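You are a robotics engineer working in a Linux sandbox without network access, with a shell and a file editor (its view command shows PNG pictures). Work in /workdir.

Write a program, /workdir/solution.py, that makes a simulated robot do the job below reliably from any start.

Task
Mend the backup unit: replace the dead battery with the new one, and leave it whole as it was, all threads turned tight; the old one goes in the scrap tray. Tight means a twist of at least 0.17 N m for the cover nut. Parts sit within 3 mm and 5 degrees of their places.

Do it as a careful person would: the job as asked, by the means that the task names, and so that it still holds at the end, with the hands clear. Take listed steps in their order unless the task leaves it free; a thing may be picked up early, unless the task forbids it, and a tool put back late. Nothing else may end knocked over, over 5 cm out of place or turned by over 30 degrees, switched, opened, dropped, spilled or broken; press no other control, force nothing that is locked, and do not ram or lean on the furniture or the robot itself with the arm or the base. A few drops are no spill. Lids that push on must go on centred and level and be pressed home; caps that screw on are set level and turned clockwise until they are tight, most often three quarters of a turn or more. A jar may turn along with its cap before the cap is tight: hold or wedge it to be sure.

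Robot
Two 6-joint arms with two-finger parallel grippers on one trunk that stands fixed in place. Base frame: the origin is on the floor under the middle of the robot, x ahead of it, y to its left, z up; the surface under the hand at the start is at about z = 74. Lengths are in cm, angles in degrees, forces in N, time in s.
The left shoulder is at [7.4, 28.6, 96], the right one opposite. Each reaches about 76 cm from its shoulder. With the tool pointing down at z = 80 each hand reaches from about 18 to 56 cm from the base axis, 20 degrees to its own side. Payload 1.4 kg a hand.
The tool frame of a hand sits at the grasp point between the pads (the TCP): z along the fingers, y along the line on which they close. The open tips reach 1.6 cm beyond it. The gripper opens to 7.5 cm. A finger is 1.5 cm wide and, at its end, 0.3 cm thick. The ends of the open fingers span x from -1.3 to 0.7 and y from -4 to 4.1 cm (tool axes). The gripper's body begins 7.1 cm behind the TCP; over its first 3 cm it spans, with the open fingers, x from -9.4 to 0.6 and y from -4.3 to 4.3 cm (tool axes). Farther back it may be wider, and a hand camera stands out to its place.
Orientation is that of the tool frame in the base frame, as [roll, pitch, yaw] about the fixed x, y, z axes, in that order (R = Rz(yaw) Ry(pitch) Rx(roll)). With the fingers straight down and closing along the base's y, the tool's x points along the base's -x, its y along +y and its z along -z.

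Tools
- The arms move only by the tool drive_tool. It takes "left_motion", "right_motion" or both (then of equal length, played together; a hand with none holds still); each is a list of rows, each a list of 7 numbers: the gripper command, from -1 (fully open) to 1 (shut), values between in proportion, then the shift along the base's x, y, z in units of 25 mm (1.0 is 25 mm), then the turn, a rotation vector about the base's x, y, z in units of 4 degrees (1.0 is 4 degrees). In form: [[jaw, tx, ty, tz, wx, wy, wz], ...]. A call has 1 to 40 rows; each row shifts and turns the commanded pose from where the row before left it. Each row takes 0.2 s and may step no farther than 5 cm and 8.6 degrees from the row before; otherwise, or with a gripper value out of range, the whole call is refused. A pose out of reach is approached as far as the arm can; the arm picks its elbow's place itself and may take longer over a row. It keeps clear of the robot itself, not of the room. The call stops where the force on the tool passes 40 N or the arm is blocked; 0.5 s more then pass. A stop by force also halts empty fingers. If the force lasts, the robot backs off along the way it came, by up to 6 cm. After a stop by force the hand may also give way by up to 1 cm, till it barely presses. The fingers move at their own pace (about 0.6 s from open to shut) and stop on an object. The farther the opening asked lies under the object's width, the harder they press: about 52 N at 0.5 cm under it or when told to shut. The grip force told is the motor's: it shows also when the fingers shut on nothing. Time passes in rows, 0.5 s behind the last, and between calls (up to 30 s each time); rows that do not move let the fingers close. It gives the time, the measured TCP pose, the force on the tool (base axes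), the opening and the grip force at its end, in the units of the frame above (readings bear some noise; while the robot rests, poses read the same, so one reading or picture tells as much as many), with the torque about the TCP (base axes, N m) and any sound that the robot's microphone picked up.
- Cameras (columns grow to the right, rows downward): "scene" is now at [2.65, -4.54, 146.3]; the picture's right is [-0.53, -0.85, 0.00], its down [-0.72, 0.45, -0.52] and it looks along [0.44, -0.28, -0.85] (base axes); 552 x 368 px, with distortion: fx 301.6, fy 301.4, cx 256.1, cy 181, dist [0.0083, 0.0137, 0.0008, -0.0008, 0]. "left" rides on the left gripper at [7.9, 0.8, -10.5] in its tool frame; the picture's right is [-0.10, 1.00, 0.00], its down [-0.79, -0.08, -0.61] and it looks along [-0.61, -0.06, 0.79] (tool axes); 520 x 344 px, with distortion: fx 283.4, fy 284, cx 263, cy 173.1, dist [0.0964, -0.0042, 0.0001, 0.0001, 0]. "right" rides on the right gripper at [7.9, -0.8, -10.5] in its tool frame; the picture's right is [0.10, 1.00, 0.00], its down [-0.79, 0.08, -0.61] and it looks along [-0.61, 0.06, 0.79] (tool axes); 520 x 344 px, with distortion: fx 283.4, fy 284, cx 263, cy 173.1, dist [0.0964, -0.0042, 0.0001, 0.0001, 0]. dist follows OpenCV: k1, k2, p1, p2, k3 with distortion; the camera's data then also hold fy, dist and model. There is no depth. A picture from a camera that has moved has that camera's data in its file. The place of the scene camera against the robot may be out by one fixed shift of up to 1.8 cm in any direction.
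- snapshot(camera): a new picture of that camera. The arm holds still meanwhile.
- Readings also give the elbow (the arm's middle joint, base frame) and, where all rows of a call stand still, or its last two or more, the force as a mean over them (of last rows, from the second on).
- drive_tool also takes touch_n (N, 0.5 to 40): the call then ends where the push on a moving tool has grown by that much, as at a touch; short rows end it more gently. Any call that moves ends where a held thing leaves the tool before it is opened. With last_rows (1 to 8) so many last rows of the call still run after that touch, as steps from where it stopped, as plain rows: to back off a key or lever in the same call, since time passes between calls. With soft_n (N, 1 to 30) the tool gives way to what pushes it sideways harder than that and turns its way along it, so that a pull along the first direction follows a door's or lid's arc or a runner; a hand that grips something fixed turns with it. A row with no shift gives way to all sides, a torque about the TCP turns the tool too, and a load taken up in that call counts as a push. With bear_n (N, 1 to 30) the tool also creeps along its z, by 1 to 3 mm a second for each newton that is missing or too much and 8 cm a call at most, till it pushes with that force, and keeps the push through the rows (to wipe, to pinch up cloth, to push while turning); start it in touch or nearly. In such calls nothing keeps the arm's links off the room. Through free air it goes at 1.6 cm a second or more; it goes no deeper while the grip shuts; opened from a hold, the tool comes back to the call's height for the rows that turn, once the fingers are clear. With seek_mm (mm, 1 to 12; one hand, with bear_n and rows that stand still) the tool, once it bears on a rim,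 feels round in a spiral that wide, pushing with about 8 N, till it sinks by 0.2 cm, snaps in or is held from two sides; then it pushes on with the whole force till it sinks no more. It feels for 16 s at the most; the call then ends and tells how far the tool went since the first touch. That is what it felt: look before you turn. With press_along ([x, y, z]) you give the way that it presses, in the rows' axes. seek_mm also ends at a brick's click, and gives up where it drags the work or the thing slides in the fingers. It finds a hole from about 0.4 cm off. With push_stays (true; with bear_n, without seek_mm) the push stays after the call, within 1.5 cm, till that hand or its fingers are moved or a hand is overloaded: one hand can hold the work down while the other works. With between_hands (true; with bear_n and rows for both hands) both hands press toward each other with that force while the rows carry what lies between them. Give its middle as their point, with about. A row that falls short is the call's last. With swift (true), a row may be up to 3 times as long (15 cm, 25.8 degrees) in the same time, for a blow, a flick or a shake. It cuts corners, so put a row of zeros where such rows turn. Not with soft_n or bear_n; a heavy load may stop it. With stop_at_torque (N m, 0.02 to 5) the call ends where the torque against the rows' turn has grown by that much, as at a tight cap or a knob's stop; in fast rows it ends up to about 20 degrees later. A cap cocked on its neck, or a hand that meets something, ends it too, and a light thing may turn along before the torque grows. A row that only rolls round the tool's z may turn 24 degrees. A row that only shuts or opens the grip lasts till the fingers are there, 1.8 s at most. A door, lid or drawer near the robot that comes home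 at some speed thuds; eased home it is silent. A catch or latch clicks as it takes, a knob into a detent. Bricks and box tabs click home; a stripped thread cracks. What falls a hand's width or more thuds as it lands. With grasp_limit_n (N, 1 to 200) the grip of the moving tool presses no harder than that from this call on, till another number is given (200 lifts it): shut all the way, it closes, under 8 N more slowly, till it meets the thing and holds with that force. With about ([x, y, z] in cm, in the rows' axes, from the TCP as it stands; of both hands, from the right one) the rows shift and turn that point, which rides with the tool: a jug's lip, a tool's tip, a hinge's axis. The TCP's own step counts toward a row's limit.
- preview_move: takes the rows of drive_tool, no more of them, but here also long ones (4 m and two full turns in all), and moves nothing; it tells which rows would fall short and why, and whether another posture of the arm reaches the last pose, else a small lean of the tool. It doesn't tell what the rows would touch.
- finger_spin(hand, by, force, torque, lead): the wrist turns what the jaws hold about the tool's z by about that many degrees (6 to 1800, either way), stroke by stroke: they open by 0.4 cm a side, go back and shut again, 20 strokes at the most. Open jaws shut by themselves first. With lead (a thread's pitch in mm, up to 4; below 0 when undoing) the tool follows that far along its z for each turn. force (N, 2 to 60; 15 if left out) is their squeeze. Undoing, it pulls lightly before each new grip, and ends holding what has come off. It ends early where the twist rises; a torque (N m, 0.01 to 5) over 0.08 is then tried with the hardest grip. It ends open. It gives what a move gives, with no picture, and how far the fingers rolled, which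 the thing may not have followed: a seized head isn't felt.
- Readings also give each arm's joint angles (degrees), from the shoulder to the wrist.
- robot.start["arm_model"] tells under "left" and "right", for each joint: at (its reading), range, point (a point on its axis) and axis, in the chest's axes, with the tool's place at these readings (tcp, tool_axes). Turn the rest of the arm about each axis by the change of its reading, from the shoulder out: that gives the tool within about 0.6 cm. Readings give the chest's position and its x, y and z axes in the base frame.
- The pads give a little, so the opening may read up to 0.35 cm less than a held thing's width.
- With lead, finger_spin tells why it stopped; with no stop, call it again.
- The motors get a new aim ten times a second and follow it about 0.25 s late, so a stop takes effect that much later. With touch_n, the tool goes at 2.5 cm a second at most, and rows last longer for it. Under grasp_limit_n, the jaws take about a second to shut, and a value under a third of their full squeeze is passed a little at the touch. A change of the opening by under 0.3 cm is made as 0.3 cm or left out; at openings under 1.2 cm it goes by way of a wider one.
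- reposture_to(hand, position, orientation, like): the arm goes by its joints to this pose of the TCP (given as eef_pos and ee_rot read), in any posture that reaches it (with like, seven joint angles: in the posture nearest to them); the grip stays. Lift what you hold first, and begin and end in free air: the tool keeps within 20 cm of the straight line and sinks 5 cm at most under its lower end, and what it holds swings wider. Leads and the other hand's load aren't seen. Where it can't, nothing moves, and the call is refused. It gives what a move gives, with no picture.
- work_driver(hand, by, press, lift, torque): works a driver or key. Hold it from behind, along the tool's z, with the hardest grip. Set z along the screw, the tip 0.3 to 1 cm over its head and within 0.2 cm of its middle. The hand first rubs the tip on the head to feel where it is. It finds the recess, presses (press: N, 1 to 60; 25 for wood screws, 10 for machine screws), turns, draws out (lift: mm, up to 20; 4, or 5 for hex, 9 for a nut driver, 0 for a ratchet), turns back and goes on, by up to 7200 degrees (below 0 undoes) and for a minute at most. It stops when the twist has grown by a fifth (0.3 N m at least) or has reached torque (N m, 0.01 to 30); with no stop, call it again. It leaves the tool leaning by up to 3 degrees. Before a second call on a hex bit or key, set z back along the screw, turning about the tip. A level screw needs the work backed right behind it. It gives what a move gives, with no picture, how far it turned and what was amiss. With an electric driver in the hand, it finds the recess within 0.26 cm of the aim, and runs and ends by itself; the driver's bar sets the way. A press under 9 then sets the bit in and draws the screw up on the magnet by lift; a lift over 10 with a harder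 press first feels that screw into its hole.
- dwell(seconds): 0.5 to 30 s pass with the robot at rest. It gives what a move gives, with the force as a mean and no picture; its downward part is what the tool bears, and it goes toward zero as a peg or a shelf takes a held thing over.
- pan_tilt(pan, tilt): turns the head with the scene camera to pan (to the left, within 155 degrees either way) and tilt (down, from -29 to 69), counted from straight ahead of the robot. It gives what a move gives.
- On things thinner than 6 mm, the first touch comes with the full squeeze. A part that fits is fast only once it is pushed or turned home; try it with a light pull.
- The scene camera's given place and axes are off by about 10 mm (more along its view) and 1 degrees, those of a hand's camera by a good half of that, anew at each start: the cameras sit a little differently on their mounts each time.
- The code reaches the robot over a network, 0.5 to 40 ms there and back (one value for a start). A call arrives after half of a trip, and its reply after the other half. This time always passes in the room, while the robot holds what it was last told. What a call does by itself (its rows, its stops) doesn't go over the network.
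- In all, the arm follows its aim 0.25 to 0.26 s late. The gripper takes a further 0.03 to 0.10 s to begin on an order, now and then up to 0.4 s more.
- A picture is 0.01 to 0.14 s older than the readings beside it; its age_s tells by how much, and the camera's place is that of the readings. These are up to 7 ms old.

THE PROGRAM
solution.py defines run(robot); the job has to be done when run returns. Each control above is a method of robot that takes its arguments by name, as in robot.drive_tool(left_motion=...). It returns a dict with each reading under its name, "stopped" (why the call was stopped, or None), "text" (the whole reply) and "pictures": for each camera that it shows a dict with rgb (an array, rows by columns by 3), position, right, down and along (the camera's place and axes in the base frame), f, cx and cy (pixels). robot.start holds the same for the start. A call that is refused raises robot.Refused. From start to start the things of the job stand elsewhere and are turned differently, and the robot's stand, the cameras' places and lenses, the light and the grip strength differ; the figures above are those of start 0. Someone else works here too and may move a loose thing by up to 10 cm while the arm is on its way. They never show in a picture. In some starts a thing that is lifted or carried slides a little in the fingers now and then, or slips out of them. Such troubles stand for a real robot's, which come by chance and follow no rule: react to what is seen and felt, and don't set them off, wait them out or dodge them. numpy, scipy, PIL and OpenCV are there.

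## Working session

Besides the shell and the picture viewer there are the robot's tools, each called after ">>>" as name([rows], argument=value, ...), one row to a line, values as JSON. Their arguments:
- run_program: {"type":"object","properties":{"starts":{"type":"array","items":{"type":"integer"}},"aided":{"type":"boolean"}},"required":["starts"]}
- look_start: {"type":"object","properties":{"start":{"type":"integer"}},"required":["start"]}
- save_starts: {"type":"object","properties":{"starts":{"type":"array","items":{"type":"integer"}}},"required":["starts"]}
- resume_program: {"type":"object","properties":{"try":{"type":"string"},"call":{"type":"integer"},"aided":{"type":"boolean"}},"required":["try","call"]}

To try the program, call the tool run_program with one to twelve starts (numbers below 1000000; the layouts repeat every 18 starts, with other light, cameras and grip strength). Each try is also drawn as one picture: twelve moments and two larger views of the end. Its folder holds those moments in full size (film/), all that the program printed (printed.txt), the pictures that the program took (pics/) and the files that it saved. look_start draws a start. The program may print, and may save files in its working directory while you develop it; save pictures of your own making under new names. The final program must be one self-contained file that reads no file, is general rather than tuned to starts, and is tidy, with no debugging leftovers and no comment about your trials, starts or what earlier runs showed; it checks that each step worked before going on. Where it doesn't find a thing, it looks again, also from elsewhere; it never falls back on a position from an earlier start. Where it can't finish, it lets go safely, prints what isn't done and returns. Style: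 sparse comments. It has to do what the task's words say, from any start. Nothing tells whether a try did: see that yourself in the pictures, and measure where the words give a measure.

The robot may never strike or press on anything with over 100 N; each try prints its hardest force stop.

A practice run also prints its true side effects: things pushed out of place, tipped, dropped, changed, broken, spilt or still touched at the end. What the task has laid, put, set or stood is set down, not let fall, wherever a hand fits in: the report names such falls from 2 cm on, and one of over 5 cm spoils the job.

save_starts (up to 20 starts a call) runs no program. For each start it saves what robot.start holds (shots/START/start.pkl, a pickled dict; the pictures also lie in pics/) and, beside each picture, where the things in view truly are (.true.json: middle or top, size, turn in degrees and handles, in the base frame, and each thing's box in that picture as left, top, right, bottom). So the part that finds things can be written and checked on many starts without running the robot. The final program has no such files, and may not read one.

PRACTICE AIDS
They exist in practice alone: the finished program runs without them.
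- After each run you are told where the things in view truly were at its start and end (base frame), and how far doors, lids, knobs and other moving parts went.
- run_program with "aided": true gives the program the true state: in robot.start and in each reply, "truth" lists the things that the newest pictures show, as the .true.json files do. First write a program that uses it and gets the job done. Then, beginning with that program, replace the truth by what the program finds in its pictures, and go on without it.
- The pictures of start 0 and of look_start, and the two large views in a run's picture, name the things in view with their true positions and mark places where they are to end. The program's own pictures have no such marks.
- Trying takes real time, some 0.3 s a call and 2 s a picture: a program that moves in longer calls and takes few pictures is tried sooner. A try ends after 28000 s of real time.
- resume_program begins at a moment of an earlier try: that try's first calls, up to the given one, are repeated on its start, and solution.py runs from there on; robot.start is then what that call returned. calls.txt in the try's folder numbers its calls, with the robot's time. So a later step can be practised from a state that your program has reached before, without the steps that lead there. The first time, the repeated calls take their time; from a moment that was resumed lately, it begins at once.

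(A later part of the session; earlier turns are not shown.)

```bash
cd /workdir; cat src/g_plan.py; cat src/h_bench.py
```

```text
# ---------------------------------------------------------------- planning

HOVER = 4.0
DRAG_OPENING = 4.5


class Leg:
    """One carry: which arm takes the thing how, and where it puts it."""

    def __init__(self, arm, grip, start, target, final, cost):
        self.arm, self.grip, self.start, self.target, self.final, self.cost = arm, grip, start, target, final, cost

    def claim(self, thing):
        """Points that the hand and the thing take up at either end."""
        points = np.vstack([apply(self.grip.T, hand_with_fingers(self.grip.opening)), thing.points])
        return np.vstack([apply(self.start, points), apply(self.target, points)])


class Terrain:
    """What a hand that moves one thing has to keep clear of, and where the thing may be put."""

    def __init__(self, bare, clutter, placed, claims=()):
        built = heights(placed)
        layer = np.maximum(built, clutter)
        self.wide, self.tight = grown(layer, 1.5), grown(np.where(layer > 0, layer, -0.7), 0.5)
        self.bare = bare & (built == 0)
        self.ceiling = np.full(layer.shape, 50, 'f4')
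        for P in claims:
            np.minimum.at(self.ceiling, cells(P), P[:, 2] - TABLE)
        self.ceiling = -grown(-self.ceiling, 2.5)

    def crowding(self, T, opening, graze=np.inf):
        """The cost of the things near each tool pose T; graze is that of fingers that might touch them."""
        clear, fingers = clearance(self.wide, T, HAND), clearance(self.tight, T, finger_points(opening + 1))
        return np.where(clear > 0.9, 1 / np.maximum(clear, 0.9), np.inf) + np.where(fingers < 0.1, graze, 0)

    def effort(self, arm, T, opening, lift, graze=np.inf):
        """The cost of each tool pose T; infinite where it or the lift from it is out of reach or blocked."""
        room = np.minimum(arm.room(T), arm.room(raised(T, lift)))
        cost = np.where(room > 3, 25 / np.maximum(room, 3), np.inf)
        cost[room > 3] += self.crowding(T[room > 3], opening, graze)
        return cost

    def ease(self, arms, grips, places):
        """How well the best of the grips can be had on a thing at each of the places; it goes on below zero."""
        best = np.full(len(places), -200.0)
        for arm, grip in itertools.product(arms, grips):
            T = places @ grip.T
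            room = np.minimum(arm.room(T), arm.room(raised(T, HOVER))).clip(None, 20) - grip.cost
            k = np.flatnonzero(room > best)
            k = k[self.crowding(T[k], grip.opening) < np.inf]
            best[k] = room[k]
        return best

    def margin(self, thing, places):
        """How far the thing keeps within the bare table at each of the places."""
        return depth_in(self.bare)[cells(apply(places.astype('f4'), thing.points))].min(-1)

    def spots(self, thing):
        """Poses in which the thing can lie on bare table, and their costs."""
        corners = apply(thing.rest, thing.shape.blocks().reshape(-1, 3))
        low, high = corners.min(0), corners.max(0)
        x, y = combos(*(np.linspace(a, b, int((b - a) / 2) + 2) for a, b in zip(low[:2], high[:2])))
        margin = depth_in(self.bare & (self.ceiling > high[2] + 1))
        i, j = 3 * np.array(np.nonzero(margin[:156:3, ::3] > 1.8))
        k, yaw = combos(np.arange(len(i)), np.arange(0, 360, 15))
        T = standing(XS[i[k]], YS[j[k]], yaw)
        least = margin[cells(apply(T.astype('f4'), np.c_[x, y, 0 * x]))].min(1)
        return T[least > 1.8] @ thing.rest, 6 / least[least > 1.8].clip(0, 6)


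def tray_margin(T):
    """How far a battery with the pose T in the tray keeps from its walls."""
    return ([7.2, 9.2] - np.abs(apply(T, DEAD.blocks()[0])[..., :2])).min((-1, -2))


def tray_spots(tray):
    T = standing(*combos(np.arange(-4, 4.1), np.arange(-6, 6.1), np.arange(0, 360, 10)), 0.4)
    T = T[tray_margin(T) > 1.6]
    return tray @ T, 6 / tray_margin(T)


def plan_route(arms, terrain, thing, goals, goal_costs, seated=None, relay=True, held=None):
    """The cheapest carries that bring the thing to one of the goals, by way of the table if need be.

    A goal in the unit comes with the terrain `seated`. With held = (arm, grip) the thing is in that hand."""
    def efforts(ways, places, within=None, graze=0):
        ground, *limits = (within, thing.lift, graze) if within else (terrain, HOVER)
        return np.array([ground.effort(arm, places @ grip.T, grip.opening, *limits) for arm, grip in ways])

    ways = [(arm, grip) for arm in arms for grip in thing.grips]
    extra = np.array([grip.cost for _, grip in ways])
    if held:
        first, first_cost = [held], np.zeros((1, 1))
    else:
        cost = extra + efforts(ways, thing.T[None], (thing.inside or thing.astray) and terrain, 8 * thing.astray)[:, 0]
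        first, first_cost = list(itertools.compress(ways, cost < np.inf)), cost[cost < np.inf, None]
    if not first or not len(goals):
        return []
    cost = first_cost + efforts(first, goals, seated) + goal_costs
    i, goal = np.unravel_index(cost.argmin(), cost.shape)
    best, least = [Leg(*first[i], thing.T, goals[goal], True, cost[i, goal])], cost[i, goal]
    if relay and least > 7:
        spots, spot_costs = terrain.spots(thing)
        if len(spots):
            table, first_table = efforts(ways, spots), efforts(first, spots)
            ends, onward, stages = goals, efforts(ways, goals, seated) + goal_costs, []
            for _ in range(2):
                total = table + (onward.min(1) + extra + 3)[:, None]
                stages.insert(0, (total.argmin(0), onward.argmin(1), ends))
                value = total.min(0) + spot_costs
                cost = first_cost + first_table + value
                i, spot = np.unravel_index(cost.argmin(), cost.shape)
                if cost[i, spot] < least:
                    least = cost[i, spot]
                    best = [Leg(*first[i], thing.T, spots[spot], False, least)]
                    for way_at, end_of, places in stages:
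                        way = way_at[spot]
                        spot = end_of[way]
                        best.append(Leg(*ways[way], best[-1].target, places[spot], places is goals, least))
                ends, onward = spots, table + value
    return best if least < np.inf else []


def dragged(point, move):
    """How a battery moves, in its own frame, when that point on it is dragged along."""
    T, lever = np.eye(4), np.array([-point[1], point[0]])
    for _ in range(8):
        step = np.linalg.solve(np.eye(2) + np.outer(lever, lever) / 24, (move @ T[:3, :3])[:2] / 8)
        T = T @ standing(*step, np.degrees(step @ lever / 24), 0)
    return T


@functools.cache
def possible_drags():
    """In a battery's frame: tool poses with the upper pad on its top, their costs, the moves and their outcomes."""
    turn, lean, roll = combos(np.arange(0, 360, 10), (45, 50, 55, 60), (-90, 90))
    R = down(turn, lean) @ rz(roll)
    across = DRAG_OPENING * R[:, :, 1] * np.sign(R[:, 2:, 1])
    moves = [length * rz(way)[:, 0] for way in range(0, 360, 20) for length in (3.6, 7)]
    moves = np.array([move for move in moves if abs(move[1]) < 3.7])  # more might tip it over
    found = []
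    for point in itertools.product((-3.6, 3.6), (-0.8, 0.8), [5.2]):
        lower_tip = point - across + np.reshape([-1, 0, 1], (3, 1, 1)) * R[:, :, 0]
        clear = (np.abs(lower_tip[..., :2]) - [4.85, 2.15]).max(-1).min(0) > 0.7
        starts = pose(R, point - across / 2 - 1.6 * R[:, :, 2])
        found.append((starts[clear], np.abs(lean[clear] - 55) / 8, moves, [dragged(point, move) for move in moves]))
    return found


def drags(arm, terrain, battery, place):
    """The drags that the arm can give a battery at that place: cost, arm, start, end and outcome."""
    for starts, costs, moves, outcomes in possible_drags():
        starts, outcomes = place @ starts, place @ outcomes
        costs = costs + terrain.effort(arm, starts, DRAG_OPENING, HOVER) / 4
        k = np.argsort(costs)[:min(12, np.isfinite(costs).sum())]
        if len(k):
            ends = pose(p=moves @ place[:3, :3].T)[:, None] @ starts[k]
            costs = costs[k] + terrain.effort(arm, ends, DRAG_OPENING, HOVER) / 4
            for cost, end, outcome, margin in zip(costs, ends, outcomes, terrain.margin(battery, outcomes)):
                if cost.min() < np.inf and margin > 0.7:
                    yield 1 + cost.min(), arm, starts[k[cost.argmin()]], end[cost.argmin()], outcome


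def plan_drag(arms, terrain, battery):
    """The first of a few drags that bring a battery well within reach; gives arm, start, end and outcome."""
    chains = [(0, None, battery.T)]
    for _ in range(6):
        longer = [(cost + more, first or drag, drag[-1]) for (cost, first, place), arm in itertools.product(chains, arms)
                  for more, *drag in drags(arm, terrain, battery, place)]
        if not longer:
            break
        longer.sort(key=lambda chain: -chain[0])
        chains = list({(*np.round(c[2][:2, 3] / 1.2), round(yaw_of(c[2]) / 6)): c for c in longer}.values())
        costs, places = np.array([chain[0] for chain in chains]), np.array([chain[2] for chain in chains])
        farther = pose(p=unit(places[:, :3, 3] * [1, 1, 0])) @ places
        ease = np.minimum(*(terrain.ease(arms, battery.grips, T) for T in (places, farther)))
        order = np.argsort(costs - ease.clip(None, 10))
        if ease[order[0]] > 3:
            return chains[order[0]][1]
        chains = [chains[i] for i in order[:16]]
    raise Trouble(f'the {battery.name} is out of reach')


class Stroke:
    """How an arm works a nut: its grip, and the tool's yaws at either end of a stroke and where it has most room."""

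    def __init__(self, arm, grip, low, high, best):
        self.arm, self.grip, self.low, self.high, self.best = arm, grip, low, high, best
        self.axis = None

    def at(self, yaw):
        return self.axis @ pose(rz(yaw)) @ self.grip.T

    def yaw(self):
        return self.low + (yaw_of(inv(self.axis) @ self.arm.T @ inv(self.grip.T)) - self.low + 60) % 360 - 60

    def turn(self, end, step, **options):
        """Turns the tool about the nut's axis to the yaw `end`."""
        start = self.yaw()
        yaws = start + (end - start) * eased(abs(end - start) / step)
        return self.arm.follow(self.arm.ik(self.at(yaws)), swift=True, **options)

    def let_go(self):
        self.arm.relax()
        self.arm.grip(self.grip.opening)


def plan_stroke(ways, terrain, nut, seat):
    found, yaws = [], np.arange(-360, 360, 5)
    for arm, grip in ways:
        T = seat @ pose(rz(yaws)) @ grip.T
        room = np.minimum(arm.room(T), arm.room(raised(T, 2)))
        free = np.isfinite(terrain.effort(arm, T, grip.opening, nut.lift, 0)) & (room > 7)
        for bend in (62, 52, 44, 36):
            good = free & (arm.ik(raised(T, 1))[:, 2] > bend)
            run = max((r[good[r]] for r in np.split(np.arange(len(yaws)), np.flatnonzero(~good))), key=len)
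            if len(run) > 8:
                trim = max(0, len(run) - 43) // 2
                run = run[trim:len(run) - trim]
                low, high, best = yaws[[run[0], run[-1], run[3 + room[run[3:]].argmax()]]]
                cost = 600 / (high - low) + abs(grip.lean - 15) / 20 + (62 - bend) / 8
                found.append((cost, Stroke(arm, grip, low, high, best)))
    if not found:
        raise Trouble(f'no arm can turn the {nut.name}')
    return min(found, key=lambda f: f[0])[1]


# ---------------------------------------------------------------- moving about the bench and looking

HOME = np.array([-55.0, -5, 92, 75, 90, 0])


def sits(offset):
    """Whether a part that is so far off its seat counts as sitting in it."""
    return norm(offset[:2]) < 0.4 and offset[2] < 0.25 and norm(offset[3:5]) < 3.5 and abs(offset[5]) < 10


class Bench:
    """What is known of the things, and how the arms move among them and look at them."""

    def __init__(self, robot):
        self.link = Link(robot)
        self.arms = [Arm(self.link, name) for name in ('left', 'right')]
        self.case, self.tray = Thing('backup unit', CASE), Thing('scrap tray', TRAY)
        self.nuts = [make_nut(f'{side} nut', stud) for side, stud in zip(('left', 'right'), STUDS)]
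        self.cover, self.bar, self.bridge = make_cover(), make_bar(), make_bridge()
        self.dead, self.new = make_battery('dead battery', DEAD), make_battery('new battery', NEW)
        for part in (*self.nuts, self.cover, self.bar, self.bridge, self.dead):
            part.inside = True
        self.things = [self.case, self.tray, *self.nuts, self.cover, self.bar, self.bridge, self.dead, self.new]
        self.bare, self.clutter = heights([]) > 0, heights([])
        self.head_error = np.zeros(3)

    def lying(self, *without):
        without += tuple(arm.load for arm in self.arms)
        return [thing for thing in self.things if thing.T is not None and thing not in without]

    def placed(self, *without):
        return [(thing.shape, thing.T) for thing in self.lying(*without)]

    def terrain(self, *without, claims=()):
        return Terrain(self.bare, self.clutter, self.placed(*without), claims)

    def obstacles(self):
        return grown(np.maximum(heights(self.placed()), self.clutter), 2)

    def note(self, thing, T):
        """Takes a measured pose as the thing's, set level on what carries it."""
        if thing.shape is NUT and not thing.inside:
            T = pose(rz(bearing(T[:3, 3])), T[:3, 3])
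        if thing is self.bar and T[:2, 0] @ thing.T[:2, 0] < 0:  # it looks the same both ways
            T = T @ pose(rz(180))
        if thing.astray:
            off_seat, off_table = untwist(inv(self.case.T @ thing.seat) @ T), T @ inv(thing.rest)
            thing.inside = norm(off_seat[:2]) < 0.5 and (thing.shape is NUT or sits(off_seat))
            thing.astray = not thing.inside and (off_table[2, 3] > TABLE + 0.9 or off_table[2, 2] < 0.99)
            T = self.case.T @ thing.seat if thing.inside else T
        if thing is self.case or thing.inside:
            U = T @ inv(thing.seat)
            self.case.T = standing(*apply(U, [0, 0, 6])[:2], yaw_of(U))
            for part in self.things:
                if part.inside:
                    part.T = self.case.T @ part.seat
        elif thing.astray:
            thing.T = T
        else:
            thing.T = raised(levelled(T @ inv(thing.rest)), 0.4 * (thing is self.dead)) @ thing.rest

    def shape_of(self, thing):
        """The thing's shape; for the unit, with what can be seen of the parts in it."""
        if thing is not self.case:
            return thing.shape
        shape = SHELL if self.cover.inside else CASE
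        for part in self.nuts if self.cover.inside else self.things:
            if part.inside:
                shape = shape.plus(part.shape, part.seat[:3, 3])
        return shape

    def travel(self, arm, q):
        """Goes up as far as needed, across and down to the joint angles q."""
        layer, points, u = self.obstacles(), arm.points(), np.linspace(0, 1, 30)[:, None]
        for _ in range(3):
            out, back = rising(arm.side, arm.q), rising(arm.side, q)
            for i, j in sorted(itertools.product(range(len(out)), repeat=2), key=lambda k: k[0] + k[1] + 0.1 * max(k)):
                if clearance(layer, arm.fk(out[i] + u * (back[j] - out[i])), points).min() > 2.5:
                    break
            else:
                raise Trouble(f'the {arm.name} arm has no free way')
            arrived = arm.follow(paced(arm.side, [*out[:i + 1], *back[j::-1]]))
            log('travel', arm.name, i, j, q.round(), 'miss', arm.q - q)  #DEV
            self.check_load(arm)
            if arrived:
                return
        raise Trouble(f'the {arm.name} arm is held up')

    def check_load(self, arm):
        """Raises if the load has left the fingers."""
        thing = arm.load
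        if thing and arm.width < 0.5:
            thing.T, thing.astray = levelled(arm.T @ inv(arm.hold.T)), True
            log('DROPPED', thing.name, gap(self.case.T @ thing.seat, arm.T @ inv(arm.hold.T)))  #DEV
            arm.load, arm.weight = None, 0.0
            arm.relax()
            arm.grip(7.5)
            raise Elsewhere(thing)

    def withdraw(self, *arms):
        for arm in arms:
            if np.abs(arm.q - HOME).max() > 8:
                self.travel(arm, HOME)

    def swing(self, arm, T):
        if arm.room(T) < 1:
            raise Trouble(f'the {arm.name} arm does not reach')
        self.withdraw(*(other for other in self.arms if other is not arm))
        self.travel(arm, arm.ik(T))

    def try_swing(self, arm, T):
        try:
            self.swing(arm, T)
        except Elsewhere:
            raise
        except Trouble:
            return False
        return True

    def viewpoints(self, arm, point, distance, count, most_lean=50):
        """Tool poses, as unlike as may be, from which the hand's camera shows the point."""
        yaw, lean, d = combos(np.arange(-180, 180, 15), np.arange(-20, most_lean + 1, 10), distance + np.arange(0, 30, 3))
        R = down(yaw, lean)
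        T = pose(R, point - d[:, None] * (R @ [-0.25, 0, 0.97]))
        q = arm.ik(T) - arm.offset
        good = (slack(q) > 10) & (q[:, 0] < 50) & (q[:, 0] > -110) & (norm(T[:, :2, 3] - shoulder(arm.side)[:2]) > 18)
        good[good] = clearance(self.obstacles(), T[good], arm.points()) > 4
        if not good.any():
            return []
        good &= d <= d[good].min() + 7
        T, q = T[good], q[good] * [1, 1, 1, 1, 1, 0.6]
        chosen = [np.argmin(d[good] + np.abs(lean[good] - 10) / 5 + np.abs(q[:, 4:] - [90, 0]).sum(1) / 8)]
        while len(chosen) < min(count, len(q)):
            chosen.append(norm(q[:, None] - q[chosen]).min(1).argmax())
        return list(T[chosen])

    def nearest(self, point):
        """The arms, the free ones and the nearer first."""
        return sorted(self.arms, key=lambda arm: (arm.load is not None, norm(point[:2] - shoulder(arm.side)[:2])))

    def glance(self, pan=None):
        """A picture of the scene camera, with the arms in it marked."""
        if pan is not None:
            self.link.call('pan_tilt', pan=float(pan), tilt=55.0)
        view = View(self.link.call('snapshot', camera='scene')['pictures']['scene'])
        view.camera[:3, 3] -= self.head_error
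        view.hide(solid for arm in self.arms for solid in arm.links())
        keep_view(view, 'scene', self.link.readings)  #DEV
        return view

    def loads(self):
        return [(arm.load.shape, arm.T @ inv(arm.hold.T)) for arm in self.arms if arm.load]

    def see(self, thing, view):
        """Measures a thing near its known pose. Gives the pose as the arm that looks must take it."""
        if thing.inside:
            return self.see(self.case, view) @ thing.seat
        shape, others = self.shape_of(thing), self.loads()
        others += [(t.shape, t.T) for t in self.lying(thing) if not (t.inside and thing is self.case)]
        frame = pose(p=apply(thing.T, shape.blocks().mean((0, 1))))
        level = [((0.4, 0.4, 0.2, 0.6, 0.6, 1.5), 0.6), ((1.5, 1.5, 0.45, 1, 1, 5), 0.42)]
        for spread, fit in [((1, 1, 1, 6, 6, 6), 0.42)] if thing.astray else level:
            match = view.track(shape, thing.T, spread, others, frame)
            likeness = view.likeness(shape, match.T, others)
            log('see', thing.name, spread[0], 'fit', match.fit, match.count, 'like', likeness, gap(thing.T, match.T), 'err', error(thing.name, match.T, thing.shape))  #DEV
            keep_track(view, self, 'see', thing, thing.T, spread, others, frame, match)  #DEV
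            if match.fit > fit and match.count > 25 and likeness > (0.2 if match.fit > 0.65 else 0.4):
                self.note(thing, match.T)
                return match.T
        raise Elsewhere(thing)

    def confirm(self, thing, near):
        """Raises unless the head's picture or, if that shows too little, the near one bears out the thing's pose."""
        others = self.placed(thing) + self.loads()
        for view in (self.glance(bearing(thing.T[:3, 3])), near):
            match = view.track(thing.shape, thing.T, (0.6, 0.6, 0.3, 0.6, 0.6, 1.5), others)
            log('confirm', match.fit, match.count, view.likeness(thing.shape, match.T, others), gap(thing.T, match.T))  #DEV
            if match.count > 60:
                break
        if norm(gap(thing.T, match.T)[:2]) > 1.8 or view.likeness(thing.shape, match.T, others) < 0.45:
            raise Elsewhere(thing)

    def spot(self, thing, view, centre, radius):
        """Searches a picture for a thing that lies on the table."""
        avoid = [t.T[:3, 3] for t in self.lying(thing, self.tray) if not t.inside]
        under = [(TRAY, self.tray.T)] if thing is self.dead else []
        T, score = view.search(self.shape_of(thing), centre, radius, thing.rest, avoid, under, (0.5, 1, 1))
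        log('spot', thing.name, score, T is not None and (T[:3, 3], yaw_of(T).round()), 'err', T is not None and error(thing.name, T, thing.shape))  #DEV
        thing.hunch = [T[:3, 3]] if score > 0.3 else []
        if score > 0.5:
            self.note(thing, T)
        return score > 0.5

    def spot_fallen(self, thing, views):
        """Searches pictures for a thing that may lie anyhow; takes the pose that they all bear out best."""
        def support(T):
            matches = [view.track(thing.shape, T, (0.4, 0.4, 0.4, 3, 3, 3), others) for view in views]
            return np.mean([m.fit * view.likeness(thing.shape, m.T, others, True) for view, m in zip(views, matches)])

        others, over_seat = self.placed(thing), raised(self.case.T @ thing.seat, 1)
        avoid = [nut.T[:3, 3] for nut in self.nuts if nut is not thing and thing.shape is NUT]
        rests = [thing.rest, *(pose(p=height * UP) for height in (2, 4.3, 6.6, 8.9))]
        poses = [view.track(thing.shape, over_seat, (1, 1, 1, 8, 8, 8), others, raised(over_seat, 2)).T for view in views]
        poses += [view.search(thing.shape, thing.T[:3, 3], 18, rest, avoid, others, (1, 8, 8))[0]
                  for view in views for rest in rests]
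        score, T = max(((support(T), T) for T in poses if T is not None), key=lambda f: f[0], default=(0, None))
        log('fallen', thing.name, score, T is not None and (T[:3, 3], rotvec(T[:3, :3]), untwist(inv(self.case.T @ thing.seat) @ T), error(thing.name, T, thing.shape)))  #DEV
        if score > 0.12:
            self.note(thing, T)
        return score > 0.12

    def inspect(self, thing):
        """Goes to measure a thing from near by."""
        for arm in self.nearest(thing.T[:3, 3]):
            for T in self.viewpoints(arm, thing.T[:3, 3] + 3 * UP, 12, 2):
                if self.try_swing(arm, T):
                    return self.see(thing, arm.look())
        raise Trouble(f'no hand can look at the {thing.name}')

    def views(self, centre, count):
        """Goes to look at a place from the hands, steeply first."""
        steep = [(arm, T) for arm in self.nearest(centre) for T in self.viewpoints(arm, np.r_[centre[:2], TABLE], 22, 3, 20)]
        any_way = [(arm, T) for arm in self.nearest(centre) for T in self.viewpoints(arm, np.r_[centre[:2], TABLE], 22, 3)]
        for arm, T in (steep + any_way)[:count]:
            if self.try_swing(arm, T):
                yield arm.look()

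    def find(self, thing, centres, radius):
        """Searches round the centres, from the head and then from the hands."""
        if thing.astray and self.spot_fallen(thing, list(self.views(centres[0], 3))):
            return
        if thing.shape is not NUT:
            self.withdraw(*self.arms)
            if self.spot(thing, self.glance(bearing(centres[0])), centres[0], radius):
                return
        for count, centre in itertools.product((1, 7), centres):
            if any(self.spot(thing, view, centre, radius) for view in self.views(centre, count)):
                return
        raise Trouble(f'the {thing.name} is not found')

    def recover(self, trouble):
        if isinstance(trouble, Elsewhere):
            self.find(trouble.thing, [trouble.thing.T[:3, 3]], 15)

    def persist(self, action, *arguments):
        """Does something, trying again after a setback and looking for what has been moved."""
        for tries_left in range(5, -1, -1):
            try:
                return action(*arguments)
            except Trouble as trouble:
                log('TROUBLE', trouble)  #DEV
                if not tries_left:
                    raise
                self.recover(trouble)

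    def calibrate(self, arm, first):
        """Finds the errors of the arm's joint readings from pictures of the closed unit."""
        middle, pivot, seen = pose(p=COVER_TOP * UP), pose(p=shoulder(arm.side)), []
        known = np.r_[self.case.T[:2, 3], yaw_of(self.case.T)]
        spread = [0.7, 0.7, 0.7, 4, 3, 3, 3, 3, 3, 0.6, 0.6, 0.3, *[10 if first else 0.02] * 3]

        def base(x):
            return pivot @ twist(x[6:12]) @ inv(pivot)

        def misfit(x):
            """x holds the errors of the joints, of the shoulder's pose and of the unit's place."""
            q, units = map(np.array, zip(*seen))
            hands = base(x) @ fk(arm.side, q + x[:6])
            misses = [untwist(T) for T in inv(standing(*known + x[12:]) @ middle) @ hands @ units @ middle]
            misses = (misses / np.repeat([0.12, 0.3], 3)).ravel()
            # The errors turn the hand by degrees, but shift the fingertips little.
            tips = (hands - fk(arm.side, q))[:, :3, 3].mean(0)
            return np.r_[misses / (1 + misses ** 2 / 4) ** 0.25, tips / 0.3, x / spread]

        for T in self.viewpoints(arm, apply(self.case.T, COVER_TOP * UP), 7, 9):
            if not self.try_swing(arm, T):
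                continue
            view = arm.look()
            doubt = (0.6, 0.6, 0.3, 1, 1, 1.5) if seen else (1.5, 1.5, 0.4, 3, 3, 3)
            match = view.track(CLOSED, self.case.T, doubt, frame=pose(p=arm.T[:3, 3]))
            log('calibration view', match.fit, gap(self.case.T, match.T))  #DEV
            keep_track(view, self, 'cal', self.case, self.case.T, doubt, [], pose(p=arm.T[:3, 3]), match)  #DEV
            if match.fit > 0.7:
                seen.append((arm.raw + arm.play, inv(arm.T) @ view.track(CLOSED, match.T, (0.3, 0.3, 0.3, 2, 2, 2)).T))
                x = least_squares(misfit, np.zeros(15)).x
                arm.offset, arm.base = x[:6], base(x)
                if first:
                    self.note(self.case, standing(*known + x[12:]))
                log('offset', x, 'rms', np.sqrt((misfit(x)[:-18].reshape(-1, 6) ** 2).mean(0)), 'err', error('backup unit', standing(*known + x[12:]), CASE))  #DEV
            if len(seen) == (7 if first else 5):
                break
        if first and len(seen) < 3:
            raise Elsewhere(self.case)

    def survey(self):
        pan = self.link.robot.start['head pan, tilt'][0]
        before = self.glance(pan)
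        for arm in self.arms:
            arm.find_mount()
            arm.restart()
            self.travel(arm, HOME)
            arm.find_mount()
            arm.grip(7.5)
        view = self.glance().filled(before)
        ahead = rz(pan) @ [55, 0, 0]
        if not self.spot(self.case, view, ahead, 40):
            self.find(self.case, self.case.hunch + [rz(pan + turn) @ [50, 0, 0] for turn in (25, 0, -25, 50, -50)], 25)
        seen_from_head = self.case.T
        missing = [t for t in (self.new, self.tray) if not self.spot(t, view, (ahead + self.case.T[:3, 3]) / 2, 55)]
        self.bare, self.clutter = bare_ground(view, self.placed())
        for thing in missing:
            self.find(thing, [*thing.hunch, *self.hiding_places(view)], 20)
        for arm in self.nearest(self.case.T[:3, 3]):
            self.persist(self.calibrate, arm, not any(a.offset.any() for a in self.arms))
        self.head_error = seen_from_head[:3, 3] - self.case.T[:3, 3]
        log('head error', self.head_error)  #DEV
        view.camera[:3, 3] -= self.head_error
        for thing in (self.tray, self.new):
            if thing not in missing:
                thing.T = pose(p=-self.head_error) @ thing.T
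            self.persist(self.inspect, thing)
        self.bare, self.clutter = bare_ground(view, self.placed())

    def hiding_places(self, view):
        """Points near the known things round which the head has seen no bare table, nearest first."""
        points = np.transpose(combos(np.arange(0, 76, 15.0), np.arange(-75, 76, 15.0), [TABLE]))
        known = np.array([thing.T[:3, 3] for thing in self.lying()])
        far = norm(points[:, None] - known).min(1) + 30 * view.shows(view.project(apply(inv(view.camera), points)))
        return points[np.argsort(far + 30 * self.bare[cells(points)])[:8]]
```

```bash
cd /workdir; cat src/d_parts.py src/e_ground.py; cat tmp/x_prep.py tmp/h7.py tmp/sm.py; ls runs | tail -30
```

```text
# ---------------------------------------------------------------- the parts
# The unit's frame: origin on the table under its middle, x along it, its label towards -y.

BEIGE, CREAM, WHITE, STEEL = (170, 172, 152), (218, 215, 170), (190, 190, 185), (150, 150, 150)
GREY, DARK, BLACK, HOLE = (75, 75, 78), (45, 45, 48), (38, 38, 38), (10, 10, 10)
ORANGE, RED, YELLOW, BLUE = (200, 115, 40), (150, 40, 40), (175, 150, 25), (45, 55, 105)
GREEN, BOARD, CASING, CORROSION = (60, 140, 80), (25, 55, 35), (44, 44, 44), (130, 150, 130)
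STUDS = [(-7.2, -3.1), (7.2, -3.1)]
STUD_TOP, COVER_TOP, PITCH = 9.9, 8.8, 0.08


def case_shape():
    s = Shape(step=0.4)
    for k, (x, y) in zip((-1, 1), STUDS):
        s.box((-10, 10), (6.5 * k, 6.23 * k), (0.5, 4), GREY).box((10 * k, 9.73 * k), (-6.5, 6.5), (0.5, 4), GREY)
        s.cylinder(x, y, 0.25, (0.8, 7.5), GREY, 0).cylinder(x, y, 0.25, (7.5, STUD_TOP), STEEL, 0.5)
        for y, out in ((-4.42, -1), (0.02, 1)):
            s.box((4.93 * k, 5.26 * k), (y + 0.33 * out, y - 1.2 * out), (0.8, 2.9), DARK, step=0.3)
            s.box((3.73 * k, 5.26 * k), (y + 0.33 * out, y), (0.8, 2.9), DARK, step=0.3)
        s.box((1.8 * k, 1.57 * k), (1.9, 3.3), (1.3, 5), WHITE, step=0.25)
        s.box((-1.8, 1.8), (2.6 + 0.7 * k, 2.6 + 0.47 * k), (1.3, 5), WHITE, step=0.25)
    s.box((-10, 10), (-6.5, 6.5), (0.5, 0.8), GREY, weight=0).box((-8.8, 8.8), (0.58, 5.65), (1.26, 1.3), BOARD)
    s.box((-8.5, -4.52), (1.6, 5.2), (1.3, 3.77), GREY)
    s.box((-7.56, -5.45), (1.33, 5.48), (1.3, 4), YELLOW, 0.3, step=0.3)
    for x, y in ((5, 4.4), (6.6, 4.4), (8, 2.4)):
        s.cylinder(x, y, 0.58, (1.3, 3.12), BLUE, step=0.3)
    return s


def cover_shape():
    s = Shape((0, 0, 4), 0.4).box((-10, 10), (-6.5, 6.5), (4, COVER_TOP), BEIGE)
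    printed = (COVER_TOP, COVER_TOP + 0.01)
    for x in -8 + 0.801 * np.arange(20):
        s.box((x, x + 0.28), (2.83, 5.42), printed, BLACK, step=0.6)
    s.box((-3.51, 3.51), (-5.3, -2.29), printed, CREAM)
    return s.box((-3.16, 3.16), (-0.77, 0.77), (8.86, 10.96), BLACK, 0.2, step=0.25)


def nut_shape():
    s = Shape(step=0.2).cylinder(0, 0, 1.2, (0.42, 1.58), BLACK).cylinder(0, 0, 0.75, (0, 0.42), BLACK, 0)
    return s.cylinder(0, 0, 0.28, (1.58, 1.59), HOLE, step=0.15)


def bar_shape():
    s = Shape((0, -3.1, 6)).box((-8.2, 8.2), (-3.99, -2.21), (6, 6.47), ORANGE)
    for x, y in STUDS:
        s.cylinder(x, y, 0.34, (6.47, 6.48), BLACK, step=0.15)
    return s.box((-2.9, 2.9), (-3.8, -2.4), (6.47, 8.38), ORANGE, 0.35)


def bridge_shape():
    s = Shape((0, 2.6, 4.2), 0.25).box((-1.8, 1.8), (1.83, 3.47), (5.08, 8.13), RED, 0.28)
    s.box((-1.2, 1.2), (2.5, 2.7), (4.2, 5.08), YELLOW, weight=0)
    return s.box((-1.2, 1.2), (-0.07, 1.83), (6.6, 6.93), RED).box((-4.2, 4.2), (-1.38, -0.07), (6.58, 6.93), RED, 0.06)


def battery_shape(dead):
    s = Shape().box((-4.85, 4.85), (-2.15, 2.15), (0, 5.2), CASING)
    s.box((-2, 2), (-1.7, 0.3), (5.2, 5.21), ORANGE if dead else GREEN).box((2.85, 4.25), (0.8, 1.9), (5.2, 5.34), RED)
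    for k in (-1, 1):
        s.box((3.25 * k, 3.87 * k), (1, 1.84), (5.22, 5.6), STEEL, weight=0.5)
        if dead:
            s.box((2.3 * k, 4.2 * k), (-0.5, 1.3), (5.2, 5.21), CORROSION, weight=0)
    s.box((-4.28, 4.28), (-2.16, -2.15), (0.77, 3), STEEL if dead else WHITE)
    return s.box((-4.28, 4.28), (-2.16, -2.15), (3, 4.18), GREY if dead else GREEN)


def tray_shape():
    s = Shape(step=0.5).box((-7.5, 7.5), (-9.5, 9.5), (0, 0.4), RED, weight=0)
    for k in (-1, 1):
        s.box((-7.5, 7.5), (9.5 * k, 9.2 * k), (0, 3.5), RED).box((7.5 * k, 7.2 * k), (-9.5, 9.5), (0, 3.5), RED)
    return s


CASE, COVER, NUT, BAR, BRIDGE = case_shape(), cover_shape(), nut_shape(), bar_shape(), bridge_shape()
DEAD, NEW, TRAY = battery_shape(dead=True), battery_shape(dead=False), tray_shape()
SHELL = Shape(step=0.4).box((-10, 10), (-6.5, 6.5), (0.5, 4), GREY).plus(COVER, (0, 0, 4))
CLOSED = SHELL.plus(NUT, (*STUDS[0], COVER_TOP)).plus(NUT, (*STUDS[1], COVER_TOP))


class Grip:
    """The tool's pose on a part."""

    def __init__(self, point, yaw, lean, width, cost=0.0):
        self.T, self.lean = pose(down(yaw, lean), point), lean
        self.width, self.opening = width, min(width + 2.2, 7.5)
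        self.cost = cost + abs(lean - 8) / 25 + max(0, lean - 40) / 4

    def turned(self, angle):
        grip = copy.copy(self)
        grip.T = pose(rz(angle)) @ self.T
        return grip


class Thing:
    def __init__(self, name, shape, weight=0.0, seat=(0, 0, 0), grips=(), lift=0.0, entry=0.0, rest=np.eye(4)):
        self.name, self.shape, self.weight, self.grips = name, shape, weight, list(grips)
        self.seat, self.rest = pose(p=seat), rest  # its pose in the unit, and when lying on a table
        self.lift, self.entry = lift, entry  # heights over the seat: clear of its guides, meeting them
        self.T, self.hunch, self.claims = None, [], []
        self.inside, self.astray = False, False  # astray: it has fallen and may lie anyhow
        corners = shape.blocks().reshape(-1, 3)
        low, high = corners.min(0), corners.max(0)
        self.points = np.transpose(combos(*np.linspace(low, high, 7).T[:2], [low[2]]))

    def shun(self, grip):
        """Makes a grip that failed, and those like it, a later choice."""
        for other in self.grips:
            other.cost += 3 * (norm(gap(other.T, grip.T) / np.repeat([1.2, 20], 3)) < 1)


def make_nut(name, stud):
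    grips = [Grip((0, 0, 2.05), 0, lean, 2.3) for lean in (0, 8, 15, 22, 30, 38)]
    return Thing(name, NUT, 0.1, (*stud, COVER_TOP), grips, lift=4, entry=STUD_TOP - COVER_TOP)


def make_cover():
    leans = range(-8, 41, 8)
    grips = [Grip((0, 0, 6.75), yaw, lean, 1.55) for yaw in (0, 180) for lean in leans]
    grips += [Grip((0, 0, 6.6), yaw, lean, 6.3, cost=2) for yaw in (90, 270) for lean in leans]
    return Thing('cover', COVER, 2.0, (0, 0, 4), grips, lift=7, entry=1.4)


def make_bar():
    leans = range(-8, 41, 8)
    grips = [Grip((0, 0, 2.65), yaw, lean, 1.35, cost=1.5) for yaw in (0, 180) for lean in leans]
    grips += [Grip((0, 0, 2.5), yaw, lean, 5.6) for yaw in (90, 270) for lean in leans]
    return Thing('clamp bar', BAR, 0.3, (0, -3.1, 6), grips, lift=5.2, entry=STUD_TOP - 6)


def make_bridge():
    grips = [Grip((0, 0, 3.6), yaw, lean, 3.55, cost) for yaw, cost in ((90, 0), (270, 3)) for lean in range(-24, 41, 8)]
    return Thing('contact bridge', BRIDGE, 0.3, (0, 2.6, 4.2), grips, lift=4, entry=0.8,
                 rest=pose(rx(32), (0, 0, 0.05)))


def make_battery(name, shape):
    grips = [Grip((x, 0, 4.4), yaw, lean, 4.3, abs(x) / 2)
             for x in (-3, -1.5, 0, 1.5, 3) for yaw in (0, 180) for lean in (-8, 0, 10, 20, 30, 40, 48, 55, 60)]
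    return Thing(name, shape, 5.5, (0, -2.2, 0.8), grips, lift=6, entry=2.1)


# ---------------------------------------------------------------- the ground and what stands on it

CELL = 0.5
XS, YS = np.arange(0, 115, CELL), np.arange(-85, 85, CELL)
SURFACE_TINTS = [((-0.21, -0.14), 0.08), ((0.04, -0.07), 0.06), ((0.21, -0.39), 0.085)]  # log red, blue over green


def cells(P):
    return (np.round((P[..., 0] - XS[0]) / CELL).astype(int).clip(0, len(XS) - 1),
            np.round((P[..., 1] - YS[0]) / CELL).astype(int).clip(0, len(YS) - 1))


def paint(layer, points, value):
    cv2.fillConvexPoly(layer, cv2.convexHull(np.transpose(cells(points)[::-1]).astype('i4')), float(value))


def grown(layer, radius):
    size = 2 * round(radius / CELL) + 1
    return cv2.dilate(layer, cv2.getStructuringElement(cv2.MORPH_ELLIPSE, (size, size)))


def depth_in(mask):
    return cv2.distanceTransform(mask.astype('u1'), cv2.DIST_L2, 5) * CELL


def heights(placed):
    layer = np.zeros((len(XS), len(YS)), 'f4')
    for corners in sorted((b for shape, T in placed for b in apply(T, shape.blocks())), key=lambda b: b[:, 2].max()):
        paint(layer, corners, corners[:, 2].max() - TABLE)
    return layer


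def closed(mask, radius):
    return depth_in(depth_in(~mask) <= radius) > radius


def bare_ground(view, placed):
    """Where the picture shows bare table top, and how high the unknown things behind it may be."""
    def covered(points):
        eye, layer = view.camera[:3, 3], np.zeros(shown.shape, 'u1')
        for P in points:
            paint(layer, np.vstack([P[P[:, 2] < TABLE + 12], eye + (P - eye) * (eye[2] - TABLE) / (eye[2] - P[:, 2:])]), 1)
        return grown(layer, 1.5) > 0

    colour, shown = view.flat(XS, YS, TABLE)
    colour = cv2.GaussianBlur(colour, (0, 0), 0.8)
    known = covered([apply(T, shape.blocks().reshape(-1, 3)) for shape, T in placed])
    plain = (norm(np.dstack(np.gradient(colour, axis=(0, 1)))) < 0.08) & shown & ~known
    tint = cv2.GaussianBlur(colour[..., ::2] - colour[..., 1:2], (0, 0), 1.5)

    def surfaces(cast):
        mat, bench, wood = (plain & (norm(tint - cast - t) < spread) for t, spread in SURFACE_TINTS)
        return mat, bench & (colour[..., 1] > np.percentile(colour[shown, 1], 95) - 0.5), wood

    steps = np.arange(-0.1, 0.11, 0.025)
    mat, bench, wood = max(map(surfaces, np.transpose(combos(steps, steps))),
                           key=lambda s: 2 * s[0].sum() + s[1].sum() + s[2].sum())
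    # Paper looks like the bench: keep only wide stretches, and keep off the rim of what lies behind them.
    bench, wood = (~closed(~(closed(m, 1.1) | known), 3.4) for m in (bench, wood))
    bare = closed(mat | bench | wood | known, 2.1)
    labels = cv2.connectedComponents(bare.astype('u1'))[1]
    bare &= np.isin(labels, labels[known])
    if (bare & ~known).sum() * CELL ** 2 < 500:
        raise Trouble('the bench is not seen')
    grid = np.stack(np.meshgrid(XS, YS, indexing='ij'), -1)
    behind = np.any([bare[cells(grid * k)] for k in np.arange(0.3, 0.95, 0.02)], 0)
    clutter = behind & shown & ~bare
    clutter |= bench & ~known & (depth_in(depth_in(clutter) < 3) < 6.5)
    return bare & ~clutter, np.minimum(1.4 * depth_in(clutter), 27)


def hand_points():
    """Points on the outside of the gripper's body, the camera and the wrist, in tool axes."""
    body = np.transpose(combos(np.linspace(-9.4, 0.6, 6), np.linspace(-4.3, 4.3, 5), (-7.1, -10)))
    camera = [(x, y, z) for x, z in ((6.3, -10), (7.9, -10), (9.7, -11.2), (10.3, -12.6)) for y in (-2.2, 0, 2.2)]
    bracket = np.transpose(combos((2, 4), (-1.5, 1.5), (-12,)))
    angle, z = combos(np.radians(range(0, 360, 45)), (-14, -18, -22, -26))
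    return np.vstack([body, camera, bracket, np.c_[4.5 * np.cos(angle) - 4.4, 4.5 * np.sin(angle), z]])


def finger_points(width):
    return np.vstack([np.linspace(a, b, 3, False) for side in (-1, 1) for v in [finger(side, width)]
                      for a, b in zip(v[:6], v[1:7])])


def hand_with_fingers(width):
    return np.vstack([HAND, finger_points(width)])


def clearance(layer, T, points):
    """Least height of the points, carried by each pose T, over the layer."""
    P = apply(T.astype('f4'), points)
    return (P[..., 2] - TABLE - layer[cells(P)]).min(-1)


HAND = hand_points()




_steps = Job.steps
Job.steps = lambda self: _steps(self)[:2]
from off import *
def loop(j,rng,out):
    b=j.new; true=b.T.copy()
    for k in range(14):
        b.T=true@standing(*rng.normal(size=2)*.2,rng.normal()*.7,0)
        r=j.plan(j.new,j.case) or j.plan(j.new,j.case,(*j.nuts,j.cover,j.bar,j.bridge))
        if r: out.append(show_route(r)); return True
        t=time.time()
        try: a,s,e,after=plan_drag(j.arms,j.terrain(b),b)
        except Trouble as t: out.append(str(t)); return False
        d=untwist(inv(b.T)@after)*rng.uniform(.6,1.05); true=true@standing(d[0]+.3*rng.normal(),d[1]+.3*rng.normal(),d[5]*rng.uniform(.8,1.2)+2*rng.normal(),0)
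        out.append(f'drag {a.name} {a.ik(s).round()} {s[:2,3].round()} {(e-s)[:2,3].round(1)} -> {after[:2,3].round(1)} {yaw_of(after):.0f} true {true[:2,3].round(1)} {yaw_of(true):.0f} t{time.time()-t:.0f}')
    return False
for a in sys.argv[1:]:
    st,seed=map(int,a.split(':')); j=job(st); out=[]; ok=loop(j,np.random.default_rng(seed),out); print('==',a,ok); [print('   ',o) for o in out]
import sys,re,glob
for pat in sys.argv[1:]:
  for d in sorted(glob.glob(f'/workdir/runs/{pat}*')):
    print('##',d.split('/')[-1])
    try: L=open(d+'/log.txt').read().splitlines()
    except FileNotFoundError: continue
    step=''; out=[]; do=[]
    for l in L:
        w=l.split(); k=w[2] if len(w)>2 else ''
        if k=='===': step=w[4]; continue
        show=k in('TROUBLE','SHORT','DROPPED','bad','pinch','slide','push','pushed','restored') or (k=='STOPPED' and 'torque grew' not in l) or (k=='spot' and step!='0')
        if k=='above':
            m=re.search(r'above (\D+) (\d+)',l); show=int(m.group(2))>0
        if k=='rubbed': show=True
        if k=='see':
            m=re.search(r'fit (\S+) (\d+) like (\S+) \[(.*?)\]',l); g=[float(x) for x in m.group(4).split()]
            show=float(m.group(1))<.5 or float(m.group(3))<.5 or max(map(abs,g[:2]))>1
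        if k=='gauge':
            m=re.search(r'fit (\S+) (\d+) in tool \[(.*?)\]',l); g=[float(x) for x in m.group(3).split()]
            show=float(m.group(1))<.55 or max(map(abs,g[:3]))>.4 or max(map(abs,g[3:]))>3
        if k=='seat':
            m=re.search(r'(\S+) \[(.*?)\]',l); g=[float(x) for x in m.group(2).split()]
            show=float(m.group(1))<.5 or max(map(abs,g[:3]))>.2 or max(map(abs,g[3:5]))>2.5
        if k=='do' and 'True' in l: show=True
        if k=='wrench' and float(re.search(r'\[(.*?)\]',l).group(1).split()[2])>.4: show=True
        if k=='route' and 'NONE' in l: show=True
        if show: print(' s'+step,re.sub(r'\s+',' ',l.replace('np.float64','').replace('array',''))[:170])
036_start71
036_start72
036_start74
036_start78
037_start72
038_start72
039_start68
040_start100
040_start101
040_start102
040_start103
040_start104
040_start105
040_start106
040_start107
040_start108
040_start109
040_start110
040_start111
041_start104
041_start105
042_start104
043_start104
044_start104
045_start104
046_start104
047_start71
048_start68
049_start71
050_start68
```

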